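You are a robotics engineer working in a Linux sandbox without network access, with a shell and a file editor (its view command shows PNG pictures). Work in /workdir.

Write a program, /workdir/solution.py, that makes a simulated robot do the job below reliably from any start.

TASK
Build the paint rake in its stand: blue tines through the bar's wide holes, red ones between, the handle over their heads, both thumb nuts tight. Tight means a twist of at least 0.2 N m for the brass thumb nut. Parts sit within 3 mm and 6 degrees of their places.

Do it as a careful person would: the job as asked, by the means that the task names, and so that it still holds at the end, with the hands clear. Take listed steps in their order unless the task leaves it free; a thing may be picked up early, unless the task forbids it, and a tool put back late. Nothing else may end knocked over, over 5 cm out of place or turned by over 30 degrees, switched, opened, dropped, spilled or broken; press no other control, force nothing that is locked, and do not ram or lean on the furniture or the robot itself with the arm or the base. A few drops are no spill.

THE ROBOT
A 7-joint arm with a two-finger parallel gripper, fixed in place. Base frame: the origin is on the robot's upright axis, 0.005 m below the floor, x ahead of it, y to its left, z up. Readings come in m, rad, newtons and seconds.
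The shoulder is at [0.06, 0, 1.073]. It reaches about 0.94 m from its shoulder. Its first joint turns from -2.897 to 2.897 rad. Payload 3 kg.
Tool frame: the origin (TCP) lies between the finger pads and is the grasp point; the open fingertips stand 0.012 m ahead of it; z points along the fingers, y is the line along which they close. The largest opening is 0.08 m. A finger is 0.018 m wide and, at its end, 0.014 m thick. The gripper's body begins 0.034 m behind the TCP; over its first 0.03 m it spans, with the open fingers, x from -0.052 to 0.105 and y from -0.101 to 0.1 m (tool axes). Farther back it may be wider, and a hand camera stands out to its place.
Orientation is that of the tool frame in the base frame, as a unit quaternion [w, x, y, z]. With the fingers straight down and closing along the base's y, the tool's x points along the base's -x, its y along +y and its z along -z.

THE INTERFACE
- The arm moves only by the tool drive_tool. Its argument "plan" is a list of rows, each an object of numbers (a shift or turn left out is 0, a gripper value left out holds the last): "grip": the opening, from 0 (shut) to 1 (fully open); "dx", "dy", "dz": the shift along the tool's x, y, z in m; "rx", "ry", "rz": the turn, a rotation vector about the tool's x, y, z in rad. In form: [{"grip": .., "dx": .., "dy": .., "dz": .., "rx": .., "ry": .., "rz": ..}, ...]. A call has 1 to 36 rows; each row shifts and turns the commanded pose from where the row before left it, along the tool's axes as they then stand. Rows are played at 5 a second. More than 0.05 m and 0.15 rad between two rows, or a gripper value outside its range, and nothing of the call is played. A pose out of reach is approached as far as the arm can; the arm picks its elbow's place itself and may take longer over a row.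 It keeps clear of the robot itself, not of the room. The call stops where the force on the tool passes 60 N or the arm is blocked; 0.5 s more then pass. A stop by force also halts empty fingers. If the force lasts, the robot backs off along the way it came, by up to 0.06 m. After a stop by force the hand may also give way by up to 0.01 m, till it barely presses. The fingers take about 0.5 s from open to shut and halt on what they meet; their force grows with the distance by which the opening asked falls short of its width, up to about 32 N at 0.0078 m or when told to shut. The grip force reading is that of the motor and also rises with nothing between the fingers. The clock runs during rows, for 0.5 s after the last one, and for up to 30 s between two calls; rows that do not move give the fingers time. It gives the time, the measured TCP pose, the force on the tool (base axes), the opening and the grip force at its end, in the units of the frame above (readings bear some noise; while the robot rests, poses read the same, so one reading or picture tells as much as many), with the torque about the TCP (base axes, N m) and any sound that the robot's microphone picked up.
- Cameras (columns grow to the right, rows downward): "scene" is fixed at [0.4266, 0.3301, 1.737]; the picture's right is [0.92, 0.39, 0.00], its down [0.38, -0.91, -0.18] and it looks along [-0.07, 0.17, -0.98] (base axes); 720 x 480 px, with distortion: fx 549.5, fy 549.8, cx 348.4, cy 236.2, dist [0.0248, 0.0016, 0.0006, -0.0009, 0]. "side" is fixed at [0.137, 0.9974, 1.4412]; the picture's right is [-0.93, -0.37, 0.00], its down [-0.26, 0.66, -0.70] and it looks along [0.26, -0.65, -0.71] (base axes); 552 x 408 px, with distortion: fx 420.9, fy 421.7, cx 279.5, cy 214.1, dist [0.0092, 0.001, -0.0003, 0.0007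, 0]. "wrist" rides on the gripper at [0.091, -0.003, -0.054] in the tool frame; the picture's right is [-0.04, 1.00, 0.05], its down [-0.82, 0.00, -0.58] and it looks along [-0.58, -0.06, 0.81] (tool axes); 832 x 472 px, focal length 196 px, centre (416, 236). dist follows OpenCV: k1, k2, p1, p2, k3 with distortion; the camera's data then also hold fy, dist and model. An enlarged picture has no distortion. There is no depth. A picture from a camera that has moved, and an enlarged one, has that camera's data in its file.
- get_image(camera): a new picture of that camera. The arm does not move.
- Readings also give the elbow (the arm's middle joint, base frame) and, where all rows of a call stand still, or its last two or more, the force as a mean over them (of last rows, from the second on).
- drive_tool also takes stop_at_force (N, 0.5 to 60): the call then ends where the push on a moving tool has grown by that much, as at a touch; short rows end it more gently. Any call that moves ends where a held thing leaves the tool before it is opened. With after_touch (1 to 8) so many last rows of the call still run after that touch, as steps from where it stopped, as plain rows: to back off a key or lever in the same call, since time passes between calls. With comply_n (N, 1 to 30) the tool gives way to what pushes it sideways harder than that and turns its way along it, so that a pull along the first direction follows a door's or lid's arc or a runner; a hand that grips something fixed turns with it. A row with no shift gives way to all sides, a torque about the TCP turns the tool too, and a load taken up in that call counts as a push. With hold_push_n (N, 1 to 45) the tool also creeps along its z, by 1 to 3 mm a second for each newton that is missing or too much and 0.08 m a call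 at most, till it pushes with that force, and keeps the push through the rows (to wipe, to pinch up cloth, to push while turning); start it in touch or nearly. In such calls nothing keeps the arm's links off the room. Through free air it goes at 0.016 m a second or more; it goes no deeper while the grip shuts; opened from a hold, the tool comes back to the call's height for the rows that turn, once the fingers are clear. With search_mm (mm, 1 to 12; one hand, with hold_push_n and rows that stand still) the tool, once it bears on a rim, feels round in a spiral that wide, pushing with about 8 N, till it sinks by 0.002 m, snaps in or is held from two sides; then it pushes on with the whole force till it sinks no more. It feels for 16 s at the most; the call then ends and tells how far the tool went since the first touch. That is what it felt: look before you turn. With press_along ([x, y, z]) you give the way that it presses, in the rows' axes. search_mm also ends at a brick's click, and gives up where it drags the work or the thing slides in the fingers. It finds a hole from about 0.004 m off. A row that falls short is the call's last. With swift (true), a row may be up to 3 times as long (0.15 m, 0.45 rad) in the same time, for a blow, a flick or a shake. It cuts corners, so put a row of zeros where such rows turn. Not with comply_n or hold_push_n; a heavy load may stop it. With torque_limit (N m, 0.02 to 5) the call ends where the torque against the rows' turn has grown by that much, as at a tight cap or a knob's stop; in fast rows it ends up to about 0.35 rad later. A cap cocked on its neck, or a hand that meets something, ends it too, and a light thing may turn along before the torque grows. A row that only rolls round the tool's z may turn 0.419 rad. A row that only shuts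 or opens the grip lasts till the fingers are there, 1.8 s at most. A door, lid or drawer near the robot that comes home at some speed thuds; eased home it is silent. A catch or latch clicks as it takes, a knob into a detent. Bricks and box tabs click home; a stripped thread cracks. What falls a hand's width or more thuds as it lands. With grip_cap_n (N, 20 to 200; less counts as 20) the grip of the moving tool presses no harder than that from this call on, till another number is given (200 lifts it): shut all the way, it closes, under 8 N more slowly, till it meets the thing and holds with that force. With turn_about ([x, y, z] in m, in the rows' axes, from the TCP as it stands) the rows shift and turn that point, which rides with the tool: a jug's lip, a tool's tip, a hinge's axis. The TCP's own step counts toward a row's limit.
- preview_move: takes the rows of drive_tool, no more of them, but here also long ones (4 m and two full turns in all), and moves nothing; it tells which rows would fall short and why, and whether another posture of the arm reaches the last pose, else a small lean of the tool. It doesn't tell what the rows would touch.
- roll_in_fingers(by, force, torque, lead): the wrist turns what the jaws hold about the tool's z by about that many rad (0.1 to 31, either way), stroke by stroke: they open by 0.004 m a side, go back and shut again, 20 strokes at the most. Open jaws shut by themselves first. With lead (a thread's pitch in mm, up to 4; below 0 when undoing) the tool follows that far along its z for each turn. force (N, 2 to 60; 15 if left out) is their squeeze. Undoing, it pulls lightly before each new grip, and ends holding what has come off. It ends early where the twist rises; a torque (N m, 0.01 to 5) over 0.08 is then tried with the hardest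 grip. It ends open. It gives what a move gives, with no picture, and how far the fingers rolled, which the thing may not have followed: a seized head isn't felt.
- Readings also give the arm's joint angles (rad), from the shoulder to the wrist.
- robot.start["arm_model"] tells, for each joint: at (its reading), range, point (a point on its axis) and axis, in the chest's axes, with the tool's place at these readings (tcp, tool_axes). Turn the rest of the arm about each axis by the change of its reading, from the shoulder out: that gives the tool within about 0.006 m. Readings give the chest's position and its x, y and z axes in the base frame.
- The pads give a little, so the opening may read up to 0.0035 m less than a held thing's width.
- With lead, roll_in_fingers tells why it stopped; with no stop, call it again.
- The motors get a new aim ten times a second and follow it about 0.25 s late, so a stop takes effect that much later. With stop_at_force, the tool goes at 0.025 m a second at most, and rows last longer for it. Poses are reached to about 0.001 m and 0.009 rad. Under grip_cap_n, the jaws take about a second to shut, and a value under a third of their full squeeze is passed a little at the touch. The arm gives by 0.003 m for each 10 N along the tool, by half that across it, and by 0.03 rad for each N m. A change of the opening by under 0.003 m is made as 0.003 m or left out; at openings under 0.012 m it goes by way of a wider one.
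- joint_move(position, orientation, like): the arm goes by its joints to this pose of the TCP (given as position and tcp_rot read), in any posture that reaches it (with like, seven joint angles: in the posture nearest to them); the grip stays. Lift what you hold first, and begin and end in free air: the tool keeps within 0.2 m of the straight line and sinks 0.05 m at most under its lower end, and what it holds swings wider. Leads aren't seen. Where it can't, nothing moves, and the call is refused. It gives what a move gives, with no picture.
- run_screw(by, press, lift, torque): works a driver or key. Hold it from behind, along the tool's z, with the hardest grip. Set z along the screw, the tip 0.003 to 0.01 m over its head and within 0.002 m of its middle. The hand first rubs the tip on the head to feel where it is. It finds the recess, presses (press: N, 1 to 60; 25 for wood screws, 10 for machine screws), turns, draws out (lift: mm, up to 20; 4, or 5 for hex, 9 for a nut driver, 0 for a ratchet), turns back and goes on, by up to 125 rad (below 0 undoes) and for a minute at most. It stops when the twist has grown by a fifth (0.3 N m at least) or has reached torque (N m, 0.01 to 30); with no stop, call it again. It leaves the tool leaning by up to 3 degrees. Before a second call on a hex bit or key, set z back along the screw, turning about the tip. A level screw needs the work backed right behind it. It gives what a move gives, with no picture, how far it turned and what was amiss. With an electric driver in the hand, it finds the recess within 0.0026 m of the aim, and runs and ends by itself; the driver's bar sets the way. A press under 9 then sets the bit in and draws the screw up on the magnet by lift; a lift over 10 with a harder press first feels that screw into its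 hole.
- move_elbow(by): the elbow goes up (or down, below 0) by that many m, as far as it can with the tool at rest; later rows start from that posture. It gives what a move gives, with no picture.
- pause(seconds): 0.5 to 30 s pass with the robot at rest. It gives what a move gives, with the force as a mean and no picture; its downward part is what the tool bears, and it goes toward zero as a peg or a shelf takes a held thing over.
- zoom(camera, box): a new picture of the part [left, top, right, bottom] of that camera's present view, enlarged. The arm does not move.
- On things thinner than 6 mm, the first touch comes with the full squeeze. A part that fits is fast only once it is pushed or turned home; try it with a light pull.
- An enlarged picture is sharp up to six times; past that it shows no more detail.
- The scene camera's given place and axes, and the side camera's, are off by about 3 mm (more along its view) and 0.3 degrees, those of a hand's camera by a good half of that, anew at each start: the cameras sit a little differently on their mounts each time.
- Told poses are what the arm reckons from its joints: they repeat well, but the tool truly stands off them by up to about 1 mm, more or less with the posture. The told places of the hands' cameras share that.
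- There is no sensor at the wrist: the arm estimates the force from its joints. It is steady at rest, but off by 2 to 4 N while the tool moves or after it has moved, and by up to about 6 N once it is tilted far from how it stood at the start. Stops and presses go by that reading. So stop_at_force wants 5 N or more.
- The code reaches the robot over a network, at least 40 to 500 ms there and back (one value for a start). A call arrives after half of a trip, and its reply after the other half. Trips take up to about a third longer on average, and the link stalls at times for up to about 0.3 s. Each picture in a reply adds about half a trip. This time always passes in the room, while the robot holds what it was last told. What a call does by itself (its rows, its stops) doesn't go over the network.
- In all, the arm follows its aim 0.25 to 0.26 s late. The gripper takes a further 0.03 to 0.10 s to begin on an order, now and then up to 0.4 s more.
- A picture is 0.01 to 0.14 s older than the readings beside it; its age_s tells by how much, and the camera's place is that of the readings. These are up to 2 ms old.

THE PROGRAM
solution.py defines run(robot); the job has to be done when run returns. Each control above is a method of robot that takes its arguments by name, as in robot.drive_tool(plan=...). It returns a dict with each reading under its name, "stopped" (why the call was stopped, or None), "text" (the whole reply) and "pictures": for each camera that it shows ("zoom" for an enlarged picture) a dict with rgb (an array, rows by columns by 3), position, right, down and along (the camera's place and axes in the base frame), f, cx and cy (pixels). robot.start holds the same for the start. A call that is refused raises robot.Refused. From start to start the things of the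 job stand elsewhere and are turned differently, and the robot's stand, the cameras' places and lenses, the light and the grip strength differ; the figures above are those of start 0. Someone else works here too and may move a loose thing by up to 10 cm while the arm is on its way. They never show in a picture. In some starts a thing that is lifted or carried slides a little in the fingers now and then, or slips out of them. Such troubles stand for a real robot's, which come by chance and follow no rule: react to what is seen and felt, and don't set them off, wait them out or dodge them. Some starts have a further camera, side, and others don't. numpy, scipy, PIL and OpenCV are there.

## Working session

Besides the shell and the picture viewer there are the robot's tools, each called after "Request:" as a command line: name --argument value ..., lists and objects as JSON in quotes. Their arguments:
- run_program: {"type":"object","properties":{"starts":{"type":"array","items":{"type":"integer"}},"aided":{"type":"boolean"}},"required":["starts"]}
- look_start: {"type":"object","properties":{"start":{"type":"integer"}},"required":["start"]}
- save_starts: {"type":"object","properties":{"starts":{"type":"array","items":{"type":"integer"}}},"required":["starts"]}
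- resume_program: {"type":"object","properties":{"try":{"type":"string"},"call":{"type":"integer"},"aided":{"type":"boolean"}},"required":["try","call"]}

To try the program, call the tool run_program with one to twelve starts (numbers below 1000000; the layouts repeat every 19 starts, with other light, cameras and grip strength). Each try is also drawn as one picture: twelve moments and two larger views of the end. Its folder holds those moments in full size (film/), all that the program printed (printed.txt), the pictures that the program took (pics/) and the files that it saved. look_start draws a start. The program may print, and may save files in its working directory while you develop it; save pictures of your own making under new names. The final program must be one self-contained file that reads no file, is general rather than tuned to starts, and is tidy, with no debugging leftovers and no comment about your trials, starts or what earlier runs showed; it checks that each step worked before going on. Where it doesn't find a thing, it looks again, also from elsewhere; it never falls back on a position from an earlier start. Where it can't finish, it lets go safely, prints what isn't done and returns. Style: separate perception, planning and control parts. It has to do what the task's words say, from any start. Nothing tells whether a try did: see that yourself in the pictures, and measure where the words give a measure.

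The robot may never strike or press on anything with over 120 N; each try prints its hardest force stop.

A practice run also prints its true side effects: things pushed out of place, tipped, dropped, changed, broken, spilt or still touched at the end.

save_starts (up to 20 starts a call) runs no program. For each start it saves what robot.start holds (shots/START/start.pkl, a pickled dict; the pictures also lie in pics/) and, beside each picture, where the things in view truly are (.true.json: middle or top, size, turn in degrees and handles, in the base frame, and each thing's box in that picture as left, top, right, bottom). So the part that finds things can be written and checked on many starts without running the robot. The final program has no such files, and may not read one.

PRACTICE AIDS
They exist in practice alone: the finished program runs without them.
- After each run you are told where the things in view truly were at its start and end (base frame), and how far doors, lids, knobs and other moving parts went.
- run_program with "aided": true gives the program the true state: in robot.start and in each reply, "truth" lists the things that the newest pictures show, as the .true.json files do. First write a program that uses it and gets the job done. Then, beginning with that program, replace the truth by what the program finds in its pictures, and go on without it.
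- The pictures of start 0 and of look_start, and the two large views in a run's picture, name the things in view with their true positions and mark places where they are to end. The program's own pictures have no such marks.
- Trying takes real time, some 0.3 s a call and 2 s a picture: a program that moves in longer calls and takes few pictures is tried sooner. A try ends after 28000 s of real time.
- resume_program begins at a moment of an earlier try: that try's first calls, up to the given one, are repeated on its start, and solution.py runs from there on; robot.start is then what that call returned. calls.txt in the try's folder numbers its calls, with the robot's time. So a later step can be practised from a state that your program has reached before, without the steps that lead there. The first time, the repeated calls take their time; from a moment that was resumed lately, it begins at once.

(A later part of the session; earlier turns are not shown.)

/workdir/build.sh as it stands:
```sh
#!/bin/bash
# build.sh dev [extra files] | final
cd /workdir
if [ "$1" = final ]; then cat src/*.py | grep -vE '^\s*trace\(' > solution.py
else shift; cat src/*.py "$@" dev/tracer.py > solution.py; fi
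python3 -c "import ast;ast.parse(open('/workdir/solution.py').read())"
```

Request:
run_program --starts '[100,104,109,113]'

```text
start 100: the program ran to its end; ended at 267 s after 153 calls; force stops 0; side effects: none; picture: runs/050_start100/film.png
truly, at the start (base frame, m): grey rake stand middle [0.48, 0.446, 0.887], turned -40.0 degrees; rake bar middle [0.311, 0.455, 0.878], turned -36.0 degrees; broad blue tine middle [0.31, 0.618, 0.889], turned -84.0 degrees; fine red tine middle [0.277, 0.639, 0.889], turned -28.0 degrees; fine red tine middle [0.343, 0.597, 0.889], turned -67.0 degrees; fine red tine middle [0.333, 0.654, 0.889], turned 125.0 degrees; fine red tine middle [0.366, 0.633, 0.889], turned -167.0 degrees; broad blue tine middle [0.3, 0.675, 0.889], turned 71.0 degrees; rake handle middle [0.541, 0.295, 0.874], turned -37.0 degrees; brass thumb nut middle [0.678, 0.351, 0.86], turned -25.0 degrees; brass thumb nut middle [0.619, 0.328, 0.86], turned 3.0 degrees
truly, at the end (base frame, m): grey rake stand middle [0.48, 0.446, 0.887], turned -40.0 degrees; rake bar middle [0.479, 0.446, 0.937], turned -40.0 degrees; broad blue tine middle [0.427, 0.49, 0.909], turned -51.0 degrees; fine red tine middle [0.277, 0.639, 0.889], turned -28.0 degrees; fine red tine middle [0.343, 0.597, 0.889], turned -67.0 degrees; fine red tine middle [0.333, 0.654, 0.889], turned 125.0 degrees; fine red tine middle [0.366, 0.633, 0.889], turned -167.0 degrees; broad blue tine middle [0.531, 0.403, 0.909], turned 21.0 degrees; rake handle middle [0.48, 0.446, 0.961], turned -40.0 degrees; brass thumb nut middle [0.678, 0.351, 0.86], turned -25.0 degrees; brass thumb nut middle [0.619, 0.328, 0.86], turned 3.0 degrees; white-tipped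 stir stick middle [0.666, 0.547, 0.919], turned 112.0 degrees; white paint cup middle [0.672, 0.53, 0.899], turned -88.0 degrees; rubber dabber middle [0.515, 0.654, 0.902], turned -65.0 degrees; tine block middle [0.322, 0.636, 0.879], turned -33.0 degrees; plastic paint spreader middle [0.591, 0.696, 0.861], turned -63.0 degrees
the bar in the stand: the part sat badly in the fingers and has been put down
the handle: the part sat badly in the fingers and has been put down
The rake is built and both nuts are tight.

start 104: the program ran to its end; ended at 332 s after 150 calls; force stops 0; side effects: none; picture: runs/050_start104/film.png
truly, at the start (base frame, m): grey rake stand middle [0.376, 0.548, 0.789], turned 129.0 degrees; rake bar middle [0.214, 0.505, 0.781], turned -30.0 degrees; broad blue tine middle [0.139, 0.71, 0.791], turned -39.0 degrees; fine red tine middle [0.113, 0.745, 0.791], turned 41.0 degrees; fine red tine middle [0.165, 0.674, 0.791], turned -84.0 degrees; fine red tine middle [0.178, 0.738, 0.791], turned 155.0 degrees; fine red tine middle [0.204, 0.703, 0.791], turned -61.0 degrees; broad blue tine middle [0.152, 0.774, 0.791], turned 83.0 degrees; rake handle middle [0.591, 0.282, 0.777], turned -21.0 degrees; brass thumb nut middle [0.567, 0.419, 0.764], turned 64.0 degrees; brass thumb nut middle [0.624, 0.385, 0.764], turned 12.0 degrees; brush pot middle [0.752, 0.369, 0.816], turned 98.0 degrees
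truly, at the end (base frame, m): grey rake stand middle [0.376, 0.548, 0.789], turned 129.0 degrees; rake bar middle [0.376, 0.548, 0.836], turned -51.0 degrees; broad blue tine middle [0.327, 0.608, 0.81], turned -79.0 degrees; fine red tine middle [0.114, 0.747, 0.791], turned 43.0 degrees; fine red tine middle [0.165, 0.676, 0.791], turned -85.0 degrees; fine red tine middle [0.178, 0.739, 0.791], turned 155.0 degrees; fine red tine middle [0.204, 0.704, 0.791], turned -59.0 degrees; broad blue tine middle [0.424, 0.488, 0.81], turned 57.0 degrees; rake handle middle [0.376, 0.548, 0.858], turned -51.0 degrees; brass thumb nut middle [0.567, 0.419, 0.764], turned 64.0 degrees; brass thumb nut middle [0.624, 0.385, 0.764], turned 12.0 degrees; white-tipped stir stick middle [0.55, 0.65, 0.83], turned 146.0 degrees; white paint cup middle [0.566, 0.639, 0.809], turned -54.0 degrees; rubber dabber middle [0.378, 0.761, 0.798], turned -41.0 degrees; plastic paint spreader middle [0.43, 0.832, 0.764], turned -39.0 degrees; tine block middle [0.159, 0.725, 0.782], turned -54.0 degrees
the bar in the stand: the part sat badly in the fingers and has been put down
the handle: the part sat badly in the fingers and has been put down
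The rake is built and both nuts are tight.

start 109: the program ran to its end; ended at 285 s after 148 calls; force stops 0; side effects: none; picture: runs/050_start109/film.png
truly, at the start (base frame, m): grey rake stand middle [0.701, 0.316, 0.951], turned -68.0 degrees; rake bar middle [0.581, 0.252, 0.942], turned -55.0 degrees; broad blue tine middle [0.55, 0.512, 0.953], turned -175.0 degrees; fine red tine middle [0.517, 0.538, 0.953], turned 109.0 degrees; fine red tine middle [0.582, 0.485, 0.953], turned 106.0 degrees; fine red tine middle [0.578, 0.547, 0.953], turned -74.0 degrees; fine red tine middle [0.611, 0.521, 0.953], turned 66.0 degrees; broad blue tine middle [0.546, 0.573, 0.953], turned 105.0 degrees; rake handle middle [0.82, 0.001, 0.937], turned -38.0 degrees; brass thumb nut middle [0.847, 0.187, 0.921], turned -44.0 degrees; brass thumb nut middle [0.891, 0.118, 0.921], turned -75.0 degrees
truly, at the end (base frame, m): grey rake stand middle [0.701, 0.316, 0.951], turned -68.0 degrees; rake bar middle [0.7, 0.316, 1.007], turned -68.0 degrees; broad blue tine middle [0.672, 0.384, 0.976], turned -172.0 degrees; fine red tine middle [0.517, 0.537, 0.953], turned 109.0 degrees; fine red tine middle [0.581, 0.485, 0.953], turned 106.0 degrees; fine red tine middle [0.578, 0.547, 0.953], turned -74.0 degrees; fine red tine middle [0.61, 0.521, 0.953], turned 66.0 degrees; broad blue tine middle [0.727, 0.249, 0.976], turned 116.0 degrees; rake handle middle [0.7, 0.317, 1.033], turned 112.0 degrees; brass thumb nut middle [0.847, 0.187, 0.921], turned -44.0 degrees; brass thumb nut middle [0.891, 0.118, 0.921], turned -75.0 degrees; white-tipped stir stick middle [0.921, 0.353, 0.99], turned 166.0 degrees; rubber dabber middle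 [0.805, 0.485, 0.96], turned -49.0 degrees; white paint cup middle [0.94, 0.348, 0.967], turned -34.0 degrees; teaspoon middle [0.709, 0.583, 0.926], turned -45.0 degrees; tine block middle [0.563, 0.529, 0.943], turned -39.0 degrees
the bar in the stand: the part sat badly in the fingers and has been put down
the handle: the part sat badly in the fingers and has been put down
The rake is built and both nuts are tight.

start 113: the program ran to its end; ended at 325 s after 154 calls; force stops 0; side effects: none; picture: runs/050_start113/film.png
truly, at the start (base frame, m): grey rake stand middle [0.366, 0.473, 0.798], turned -36.0 degrees; rake bar middle [0.318, 0.381, 0.79], turned -46.0 degrees; broad blue tine middle [0.243, 0.619, 0.8], turned -85.0 degrees; fine red tine middle [0.218, 0.645, 0.8], turned -34.0 degrees; fine red tine middle [0.267, 0.594, 0.8], turned 19.0 degrees; fine red tine middle [0.271, 0.646, 0.8], turned 16.0 degrees; fine red tine middle [0.295, 0.621, 0.8], turned -158.0 degrees; broad blue tine middle [0.246, 0.672, 0.8], turned -100.0 degrees; rake handle middle [0.508, 0.209, 0.785], turned -49.0 degrees; brass thumb nut middle [0.512, 0.317, 0.772], turned -101.0 degrees; brass thumb nut middle [0.538, 0.402, 0.772], turned -49.0 degrees; white-tipped stir stick middle [0.587, 0.515, 0.832], turned 161.0 degrees; white paint cup middle [0.604, 0.509, 0.812], turned -39.0 degrees; rubber dabber middle [0.451, 0.643, 0.803], turned -48.0 degrees; tine block middle [0.257, 0.633, 0.791], turned -46.0 degrees; brush pot middle [0.749, 0.15, 0.818], turned 138.0 degrees
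truly, at the end (base frame, m): grey rake stand middle [0.366, 0.473, 0.798], turned -36.0 degrees; rake bar middle [0.366, 0.473, 0.847], turned -35.0 degrees; broad blue tine middle [0.316, 0.509, 0.82], turned -114.0 degrees; fine red tine middle [0.218, 0.645, 0.8], turned -34.0 degrees; fine red tine middle [0.267, 0.594, 0.8], turned 19.0 degrees; fine red tine middle [0.271, 0.646, 0.8], turned 16.0 degrees; fine red tine middle [0.295, 0.621, 0.8], turned -158.0 degrees; broad blue tine middle [0.416, 0.438, 0.82], turned -132.0 degrees; rake handle middle [0.366, 0.473, 0.87], turned -36.0 degrees; brass thumb nut middle [0.512, 0.317, 0.772], turned -101.0 degrees; brass thumb nut middle [0.538, 0.402, 0.772], turned -49.0 degrees; white-tipped stir stick middle [0.587, 0.515, 0.832], turned 161.0 degrees; rubber dabber middle [0.451, 0.643, 0.803], turned -48.0 degrees; tine block middle [0.257, 0.633, 0.791], turned -46.0 degrees; white paint cup middle [0.604, 0.509, 0.812], turned -39.0 degrees; teaspoon middle [0.363, 0.728, 0.775], turned -44.0 degrees
the bar in the stand: the part sat badly in the fingers and has been put down
the handle: the part sat badly in the fingers and has been put down
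The rake is built and both nuts are tight.
```

```bash
cd /workdir && awk '/STEP the first nut/{f=1} f' runs/049_start166/log.txt | grep -vE '^      moved|^    settle|truth' | cut -c1-210 | head -120
```

```text
STEP the first nut at call 177 real 224 cpu 13
  #178 drive 8  t 323.10 [ 811.6  105.7 1077.4] F [-1.2, -2.0, -0.2] Mz 0.05 open 79.80 0.00 q [-0.61  0.87  0.44  1.52 -0.16]
inspect nut [pic 45 rec 55] <nut [890.66 117.82 913.07] yaw 128.36 tilt 0.0 sup 0.90>
      option <[890.7  117.82 928.14] [-33.91 159.54   5.13]> 39.54 stretch 696.52 room 24.01 cost 54.50
  #180 drive 7  t 326.30 [ 886.4  116.8 1077.2] F [-0.8, -0.9, -1.4] Mz 0.02 open 39.50 0.10 q [-0.49  0.69  0.53  1.26 -0.43]
  #181 drive 13 {'stop_at_force': 15} t 331.80 [890.5 117.7 956.1] F [-0.2, -0.9, 0.3] Mz 0.12 open 39.50 0.10 q [-0.5   0.93  0.59  1.   -0.51]
  last look [pic 46 rec 56] <nut [890.4  117.61 912.98] yaw 128.36 tilt 0.0 sup 0.95> [-0.3  -0.21 -0.03]
  #183 drive 8 {'stop_at_force': 8} t 334.50 [889.8 117.3 928.5] F [0.4, -0.5, 0.0] Mz 0.06 open 39.50 0.00 q [-0.48  0.96  0.6   0.95 -0.52]
  #184 drive 1  t 335.60 [889.8 117.2 928.6] F [0.4, -0.7, 0.1] Mz 0.06 open 25.80 45.10 q [-0.48  0.96  0.6   0.95 -0.53]
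      option <[581.13 287.45 928.29] [-21.27 161.53   3.22]> 37.80 stretch 452.46 room 67.55 cost 21.48
  #185 drive 14  t 340.70 [ 580.4  287.3 1080.6] F [-0.6, 0.7, -1.4] Mz 0.02 open 0.00 35.10 q [-0.65  2.14 -0.12  0.71  0.34] STOP stopped in row 14: the held thing left the tool heard: thud
TROUBLE the first nut a move was cut short (stopped in row 14: the held thing left the tool; the commanded pose is now the measured one)
  #186 drive 6  t 342.60 [ 580.6  287.3 1080.6] F [-0.7, 0.7, -1.3] Mz 0.01 open 0.00 34.30 q [-0.64  2.14 -0.12  0.72  0.33]
  #187 drive 1  t 343.50 [ 580.6  287.3 1080.6] F [-0.7, 0.7, -1.3] Mz 0.01 open 0.00 35.00 q [-0.64  2.14 -0.12  0.72  0.33]
AGAIN the first nut at call 187 real 239 cpu 15
  #188 drive 6  t 345.90 [ 729.5  327.6 1076.6] F [-0.4, 0.6, -0.7] Mz 0.08 open 80.20 0.10 q [-0.51  1.03  0.34  1.44 -0.07]
  track stand [pic 47 rec 57] <stand [700.51 316.36 912.67] yaw 112.28 tilt 0.0 sup 0.69>
  track bar [pic 47 rec 58] <bar [700.67 316.41 977.93] yaw 112.10 tilt 0.0 sup 0.87> [-0.02  0.11 -0.13]
  #190 drive 10  t 349.80 [ 739.5  219.5 1077.4] F [-0.4, -1.8, -2.2] Mz -0.06 open 34.20 0.10 q [-0.42  1.28  0.24  1.33 -1.19]
  #191 drive 2 {'stop_at_force': 15} t 351.20 [ 739.3  220.2 1060.7] F [0.6, -0.8, 0.0] Mz 0.11 open 34.20 0.00 q [-0.42  1.32  0.24  1.29 -1.2 ]
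  nut on stud [pic 48 rec 59] <nut [ 740.97  220.13 1018.08] yaw 112.10 tilt 0.0 sup 0.29> gap -0.31 [-0.17 -1.65 43.12]
  #193 drive 2  t 352.90 [ 739.5  220.2 1076.5] F [0.6, -2.1, 0.1] Mz 0.00 open 34.20 0.00 q [-0.42  1.28  0.23  1.33 -1.19]
  #194 drive 9  t 355.50 [ 545.4  268.5 1078.8] F [-0.7, -0.8, 0.2] Mz 0.02 open 79.80 0.00 q [-0.44  2.03  0.01  1.09 -0.01]
  candidates nut [pic 49 rec 60] <nut [632.17 291.33 931.44] yaw -125.10 tilt 179.4 sup 0.78>
inspect nut [pic 49 rec 61] <nut [632.17 291.33 931.44] yaw -125.10 tilt 179.4 sup 0.78>
  #196 drive 11  t 359.70 [ 635.3  272.1 1079.1] F [-0.2, -0.2, -0.2] Mz 0.03 open 79.80 0.10 q [-0.43  1.69  0.13  1.19 -1.34]
  two views [pic 49 rec 62] <nut [633.77 291.86 929.23] yaw -141.88 tilt 179.1 sup 0.82> -0.70
  two views [pic 50 rec 63] <nut [633.77 291.86 929.23] yaw -141.88 tilt 179.1 sup 0.82>
      option <[633.68 291.72 928.19] [-33.91 159.54   5.13]> 39.63 stretch 499.16 room 18.35 cost 55.69
  #198 drive 14  t 369.30 [ 633.6  291.5 1077.3] F [-1.0, -1.1, -0.2] Mz 0.04 open 39.90 0.10 q [-0.51  1.97  0.09  0.74 -0.01]
  #199 drive 13 {'stop_at_force': 15} t 374.80 [634.4 291.3 955.6] F [-1.2, 0.1, -0.5] Mz 0.10 open 39.90 0.00 q [-0.47  2.07  0.27  0.48 -0.13]
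  last look [pic 51 rec 64] <nut [632.53 291.06 930.34] yaw -141.88 tilt 179.1 sup 0.96> [-1.24 -0.79  0.41]
  #201 drive 8 {'stop_at_force': 8} t 377.50 [632.7 290.9 928.2] F [-1.1, -0.8, 0.1] Mz 0.17 open 39.90 0.10 q [-0.43  2.08  0.31  0.42 -0.16]
  #202 drive 1  t 378.60 [632.7 290.9 928.2] F [-0.9, -0.9, 0.0] Mz 0.17 open 25.50 45.10 q [-0.43  2.08  0.31  0.42 -0.16]
      option <[539.42 312.25 930.4 ] [128.12 -73.97  54.17]> 37.50 stretch 513.21 room 19.98 cost 35.68
  #203 drive 23  t 392.40 [ 558.7  308.4 1082.2] F [-0.4, -0.1, -0.2] Mz 0.09 open 0.00 34.90 q [-0.5   1.91 -0.6   1.22 -0.79] STOP stopped in row 19: the held thing left the tool heard: thud
TROUBLE the first nut a move was cut short (stopped in row 19: the held thing left the tool; the commanded pose is now the measured one)
  #204 drive 6  t 394.30 [ 558.6  308.3 1082.4] F [-0.5, -0.2, 0.1] Mz 0.11 open 0.00 35.00 q [-0.5   1.91 -0.6   1.22 -0.79]
  #205 drive 1  t 395.20 [ 558.6  308.3 1082.4] F [-0.5, -0.2, 0.0] Mz 0.11 open 0.00 35.10 q [-0.5   1.91 -0.6   1.22 -0.79]
AGAIN the first nut at call 205 real 286 cpu 32
  #206 drive 17  t 399.70 [ 729.1  327.9 1077.4] F [-2.1, -1.3, 0.3] Mz -0.01 open 80.20 0.00 q [-0.46  1.03  0.31  1.44 -0.06]
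  track stand [pic 52 rec 65] <stand [700.53 316.23 912.91] yaw 112.26 tilt 0.0 sup 0.66>
  track bar [pic 52 rec 66] <bar [700.72 316.27 978.08] yaw 112.10 tilt 0.0 sup 0.86> [-0.03  0.01  0.15]
  #208 drive 10  t 403.10 [ 740.   220.4 1077.7] F [0.2, -1.9, 0.6] Mz 0.01 open 34.20 0.10 q [-0.37  1.27  0.21  1.33 -1.18]
  #209 drive 2 {'stop_at_force': 15} t 404.50 [ 740.   220.2 1060.1] F [0.0, -0.8, -0.1] Mz 0.15 open 34.20 0.00 q [-0.37  1.31  0.21  1.29 -1.18]
  nut on stud [pic 53 rec 67] <nut [ 740.05  220.15 1017.14] yaw 112.10 tilt 0.0 sup 0.31> gap -1.40 [ 0.05  0.04 43.49]
  #211 drive 2  t 406.30 [ 739.8  220.3 1076.9] F [0.0, -1.4, -0.3] Mz -0.15 open 34.20 0.00 q [-0.36  1.27  0.2   1.33 -1.18]
  #212 drive 8  t 408.60 [ 522.6  288.5 1077.8] F [1.1, -0.8, 0.1] Mz -0.08 open 80.20 0.10 q [-0.35  2.07 -0.01  1.08  0.01]
  candidates nut [pic 54 rec 68]
inspect nut [pic 54 rec 69] None <nut [557.83 309.78 913.07] yaw -93.46 tilt 0.0 sup 0.00>
  #214 drive 4  t 410.90 [ 534.2  294.3 1152.9] F [0.3, -1.9, 0.0] Mz -0.01 open 80.20 0.10 q [-0.33  1.88 -0.01  1.28  0.  ]
  candidates nut [pic 55 rec 70] <nut [467.49 315.16 926.92] yaw 31.29 tilt 94.8 sup 0.57>
  #216 drive 6  t 415.10 [ 429.   287.  1076.7] F [-1.4, -0.5, 0.7] Mz 0.08 open 80.20 0.00 q [-0.34  2.32 -0.1   1.07  0.08]
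  candidates nut [pic 56 rec 71] <nut [410.87 324.06 932.61] yaw 124.91 tilt 98.1 sup 0.79> <nut [383.63 301.33 993.83] yaw -43.93 tilt 89.9 sup 0.64>
inspect nut [pic 56 rec 72] <nut [410.87 324.06 932.61] yaw 124.91 tilt 98.1 sup 0.79> <nut [383.63 301.33 993.83] yaw -43.93 tilt 89.9 sup 0.64>
  #218 drive 11  t 419.60 [ 420.3  300.4 1082.7] F [-0.4, -0.7, -0.4] Mz 0.01 open 80.20 0.00 q [-0.46  2.31 -0.14  1.09 -1.05]
  two views [pic 56 rec 73] <nut [410.87 324.06 932.61] yaw 124.91 tilt 98.1 sup 0.00> 4.22
  two views [pic 57 rec 74] <nut [410.87 324.06 932.61] yaw 124.91 tilt 98.1 sup 0.00>
  #220 drive 16  t 424.50 [ 581.6  324.3 1152.6] F [-1.0, -1.9, 0.2] Mz -0.05 open 80.20 0.00 q [-0.64  1.64  0.12  1.34 -3.22]
  candidates nut [pic 58 rec 75] <nut [447.68 184.17 956.04] yaw 113.00 tilt 89.2 sup 0.76> <nut [544.59 -48.51 930.61] yaw 166.17 tilt 89.3 sup 0.67> <nut [418.53 127.92 924.35] yaw 127.00 tilt 88.5 sup 0.65>
  #222 drive 26  t 432.30 [ 404.8  171.6 1106.7] F [-0.3, -1.0, 0.8] Mz -0.08 open 80.20 0.10 q [-0.3   2.5  -0.17  1.18  0.17]
  candidates nut [pic 59 rec 76]
inspect nut [pic 59 rec 77] None <nut [447.68 184.17 956.04] yaw 113.00 tilt 89.2 sup 0.76>
  #224 drive 8  t 435.60 [ 496.5  -43.  1081.8] F [-1.1, -0.7, 1.0] Mz 0.00 open 80.20 0.10 q [-0.59  2.39 -0.24  1.11  0.2 ]
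  candidates nut [pic 60 rec 78]
inspect nut [pic 60 rec 79] None <nut [544.59 -48.51 930.61] yaw 166.17 tilt 89.3 sup 0.67>
  #226 drive 8  t 439.10 [ 373.3  118.9 1076.1] F [-0.3, -1.6, -0.2] Mz -0.05 open 80.20 0.10 q [-0.31  2.68 -0.23  1.16  0.22]
  candidates nut [pic 61 rec 80]
inspect nut [pic 61 rec 81] None <nut [418.53 127.92 924.35] yaw 127.00 tilt 88.5 sup 0.65>
  #228 drive 15  t 443.40 [ 572.3  287.  1152.5] F [-0.1, -0.2, -0.1] Mz 0.03 open 80.20 0.10 q [-0.59  1.76  0.06  1.31 -1.66]
  candidates nut [pic 62 rec 82]
  #230 drive 25  t 451.00 [ 543.3  333.7 1152.8] F [-0.4, -0.5, 0.5] Mz -0.09 open 80.20 0.00 q [-0.71  1.75  0.07  1.31  1.57]
  candidates nut [pic 63 rec 83] <nut [603.89 514.83 984.64] yaw -45.56 tilt 82.5 sup 0.71> <nut [797.91 340.07 926.22] yaw 58.58 tilt 101.4 sup 0.70>
  #232 drive 15  t 456.90 [ 578.9  482.3 1136.5] F [-0.5, -1.6, -0.4] Mz -0.04 open 80.20 0.00 q [-0.42  1.16  0.22  1.47 -0.12]
  candidates nut [pic 64 rec 84]
inspect nut [pic 64 rec 85] None <nut [603.89 514.83 984.64] yaw -45.56 tilt 82.5 sup 0.71>
  #234 drive 9  t 460.70 [ 764.2  290.1 1076.8] F [-1.9, -1.6, 1.0] Mz -0.06 open 80.20 0.10 q [-0.4   0.85  0.29  1.51 -0.84]
  candidates nut [pic 65 rec 86]
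inspect nut [pic 65 rec 87] None <nut [797.91 340.07 926.22] yaw 58.58 tilt 101.4 sup 0.70>
  #236 drive 9  t 464.10 [ 703.5  317.3 1182.9] F [-1.3, -1.4, -0.2] Mz 0.01 open 80.20 0.00 q [-0.53  0.86  0.33  1.67 -0.12]
  #237 drive 1 {'stop_at_force': 15} t 465.00 [ 703.3  317.5 1183.2] F [-1.1, -0.9, -0.4] Mz -0.03 open 80.20 0.10 q [-0.53  0.86  0.32  1.67 -0.12]
  candidates nut [pic 66 rec 88] <nut [847.22 187.56 913.07] yaw 9.82 tilt 0.0 sup 0.70> <nut [856.87 517.37 968.15] yaw 138.04 tilt 88.0 sup 0.49>
  #239 drive 8  t 470.30 [ 799.3  175.8 1077.5] F [0.0, -1.8, 0.7] Mz 0.00 open 80.20 0.10 q [-0.53  0.86  0.39  1.52 -0.13]
inspect nut [pic 67 rec 89] <nut [846.8  187.47 913.07] yaw 9.82 tilt 0.0 sup 0.95>
      option <[846.78 187.47 926.93] [-45.15 168.51   2.26]> 39.52 stretch 703.32 room 20.62 cost 55.43
  #241 drive 5  t 473.80 [ 830.8  183.9 1077.1] F [0.3, -0.1, -0.6] Mz -0.05 open 39.90 0.00 q [-0.46  0.7   0.4   1.47 -0.4 ]
  #242 drive 13 {'stop_at_force': 15} t 479.40 [846.6 187.2 954.7] F [-1.1, -2.4, 0.3] Mz 0.12 open 39.90 0.10 q [-0.41  0.85  0.41  1.23 -0.43]
  last look [pic 68 rec 90] <nut [846.66 187.02 913.08] yaw 9.82 tilt 0.0 sup 0.96> [-0.13 -0.45 -0.  ]
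  #244 drive 8 {'stop_at_force': 8} t 482.20 [846.6 187.2 926.9] F [0.6, -1.1, -0.1] Mz 0.10 open 39.90 0.00 q [-0.45  0.89  0.46  1.18 -0.45]
  #245 drive 1  t 483.30 [846.6 187.2 927. ] F [0.6, -1.1, -0.1] Mz 0.10 open 25.50 44.80 q [-0.45  0.89  0.46  1.18 -0.45]
      option <[621.97 192.87 926.63] [-45.12 168.4    2.3 ]> 37.50 stretch 488.57 room 48.75 cost 20.83
  #246 drive 11  t 487.90 [ 622.   192.3 1078.5] F [-0.6, -1.3, -0.7] Mz 0.07 open 25.50 45.50 q [-0.58  1.97  0.09  0.99 -0.26]
  #247 drive 14 {'stop_at_force': 15} t 494.10 [622.6 191.8 940.5] F [0.0, -1.2, -0.3] Mz 0.11 open 25.50 45.30 q [-0.56  2.11  0.28  0.69 -0.39]
  #248 drive 8 {'stop_at_force': 7} t 496.40 [622.5 192.3 926.9] F [-0.1, -0.9, 2.6] Mz 0.06 open 25.50 44.90 q [-0.54  2.12  0.3   0.66 -0.41]
  #249 drive 1  t 497.50 [622.1 192.1 926. ] F [-0.6, -1.1, 1.0] Mz 0.02 open 37.60 0.10 q [-0.54  2.12  0.3   0.66 -0.41]
  #250 drive 4  t 499.00 [622.3 192.2 926. ] F [-0.2, -0.9, 0.7] Mz 0.03 open 37.60 0.10 q [-0.54  2.12  0.3   0.66 -0.41]
  #251 drive 5  t 500.70 [621.6 192.2 955.6] F [-1.0, -1.7, 0.8] Mz -0.07 open 37.60 0.10 q [-0.56  2.11  0.25  0.72 -0.37]
  #252 drive 5  t 502.70 [ 621.7  192.1 1077.2] F [-0.6, -1.2, 0.3] Mz 0.04 open 37.60 0.10 q [-0.58  1.98  0.09  0.99 -0.26]
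  #253 drive 5  t 504.60 [ 583.6  178.4 1078.6] F [-1.6, -0.4, 0.0] Mz -0.03 open 80.20 0.10 q [-0.57  2.04  0.01  1.09 -0.01]
inspect nut [pic 69 rec 91] <nut [622.71 192.74 913.07] yaw 29.94 tilt 0.0 sup 0.96>
      option <[622.6  192.7  926.27] [  34.5  -176.66   -0.  ]> 40.54 stretch 510.26 room 45.10 cost 0.00
  #255 drive 4  t 507.10 [ 623.   193.2 1076.3] F [0.0, -1.7, -0.3] Mz -0.08 open 41.00 0.00 q [-0.56  1.88  0.1   1.13 -0.12]
  #256 drive 13 {'stop_at_force': 15} t 512.80 [623.1 193.  955. ] F [-0.8, 0.1, 0.3] Mz 0.18 open 41.00 0.00 q [-0.57  2.02  0.23  0.86 -0.21]
  last look [pic 70 rec 92] <nut [622.55 192.54 913.21] yaw 29.94 tilt 0.0 sup 0.98> [-0.04 -0.16 -0.06]
  #258 drive 8 {'stop_at_force': 8} t 515.50 [623.3 192.8 927. ] F [-0.1, -2.4, 0.2] Mz 0.05 open 41.00 0.00 q [-0.55  2.03  0.27  0.81 -0.23]
  #259 drive 1  t 516.60 [623.3 192.8 927.2] F [-0.1, -2.3, 0.4] Mz 0.05 open 25.80 45.10 q [-0.55  2.03  0.27  0.81 -0.23]
  #260 drive 10  t 519.40 [ 740.3  221.1 1079.7] F [-1.5, -1.6, 0.3] Mz -0.06 open 25.80 44.80 q [-0.63  1.25  0.36  1.37  0.35]
  #261 drive 1 {'stop_at_force': 15} t 520.40 [ 739.8  220.2 1072.2] F [-1.7, -0.9, 0.1] Mz 0.03 open 25.80 44.70 q [-0.63  1.28  0.36  1.35  0.35]
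  in hand [pic 71 rec 93] <nut [ 739.39  220.28 1056.96] yaw -12.39 tilt 0.1 sup 0.95> [ 0.    0.   13.99] [ 0.12 -0.02 14.95] [0.05 0.   0.  ]
  #263 drive 11  t 523.80 [ 739.9  219.9 1080.9] F [-0.9, -1.4, -0.3] Mz -0.03 open 25.80 45.00 q [-0.45  1.27  0.25  1.34 -0.8 ]
  #264 drive 1 {'stop_at_force': 15} t 524.80 [ 739.8  220.1 1072.4] F [-0.4, -0.9, -0.6] Mz 0.08 open 25.80 45.00 q [-0.45  1.29  0.25  1.32 -0.8 ]
  in hand [pic 72 rec 94] <nut [ 739.59  219.92 1058.2 ] yaw 56.31 tilt 0.3 sup 0.95> [ 0.12 -0.02 14.95] [ 0.17  0.01 14.89] [-0.01 -0.18 -0.  ]
  stud [pic 71 rec 95] <stud [739.6  220.17 977.92] yaw 112.10 tilt 0.0 sup 0.97> [-0.12 -0.05 -0.16]
  stud [pic 72 rec 96] <stud [739.6  220.17 977.92] yaw 112.10 tilt 0.0 sup 0.97>
  #266 drive 3  t 526.40 [ 739.7  220.2 1053.3] F [0.1, -2.3, 0.6] Mz 0.05 open 25.80 45.10 q [-0.44  1.33  0.25  1.28 -0.81]
  #267 drive 21 {'stop_at_force': 7} t 530.80 [ 739.9  219.6 1040.3] F [-0.4, -0.8, 1.2] Mz 0.07 open 25.80 45.20 q [-0.44  1.35  0.25  1.25 -0.81] STOP stopped in row 18: TOUCH
  nut down [ 0.17 -0.75 -9.63]
  #268 drive 1  t 531.70 [ 739.9  219.6 1040.3] F [-0.6, -0.9, 1.1] Mz 0.07 open 25.80 45.10 q [-0.44  1.35  0.25  1.25 -0.81]
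  #269 drive 9 {'torque_limit': 0.4} t 534.20 [ 739.5  220.  1040.2] F [-0.9, -1.6, 3.0] Mz 0.04 open 25.80 45.00 q [-0.67  1.34  0.41  1.28  0.63]
  #270 drive 5  t 536.10 [ 740.1  220.  1040. ] F [-1.6, -1.0, -0.6] Mz 0.12 open 35.00 0.10 q [-0.59  1.34  0.35  1.27  0.24]
```

```bash
cd /workdir && rm -rf dev/src_v9 && cp -r src dev/src_v9 && echo "_LIMIT = 3000" > dev/limit.py && ./build.sh dev dev/limit.py && python3 dev/undef.py
```

```text
(no output)
```

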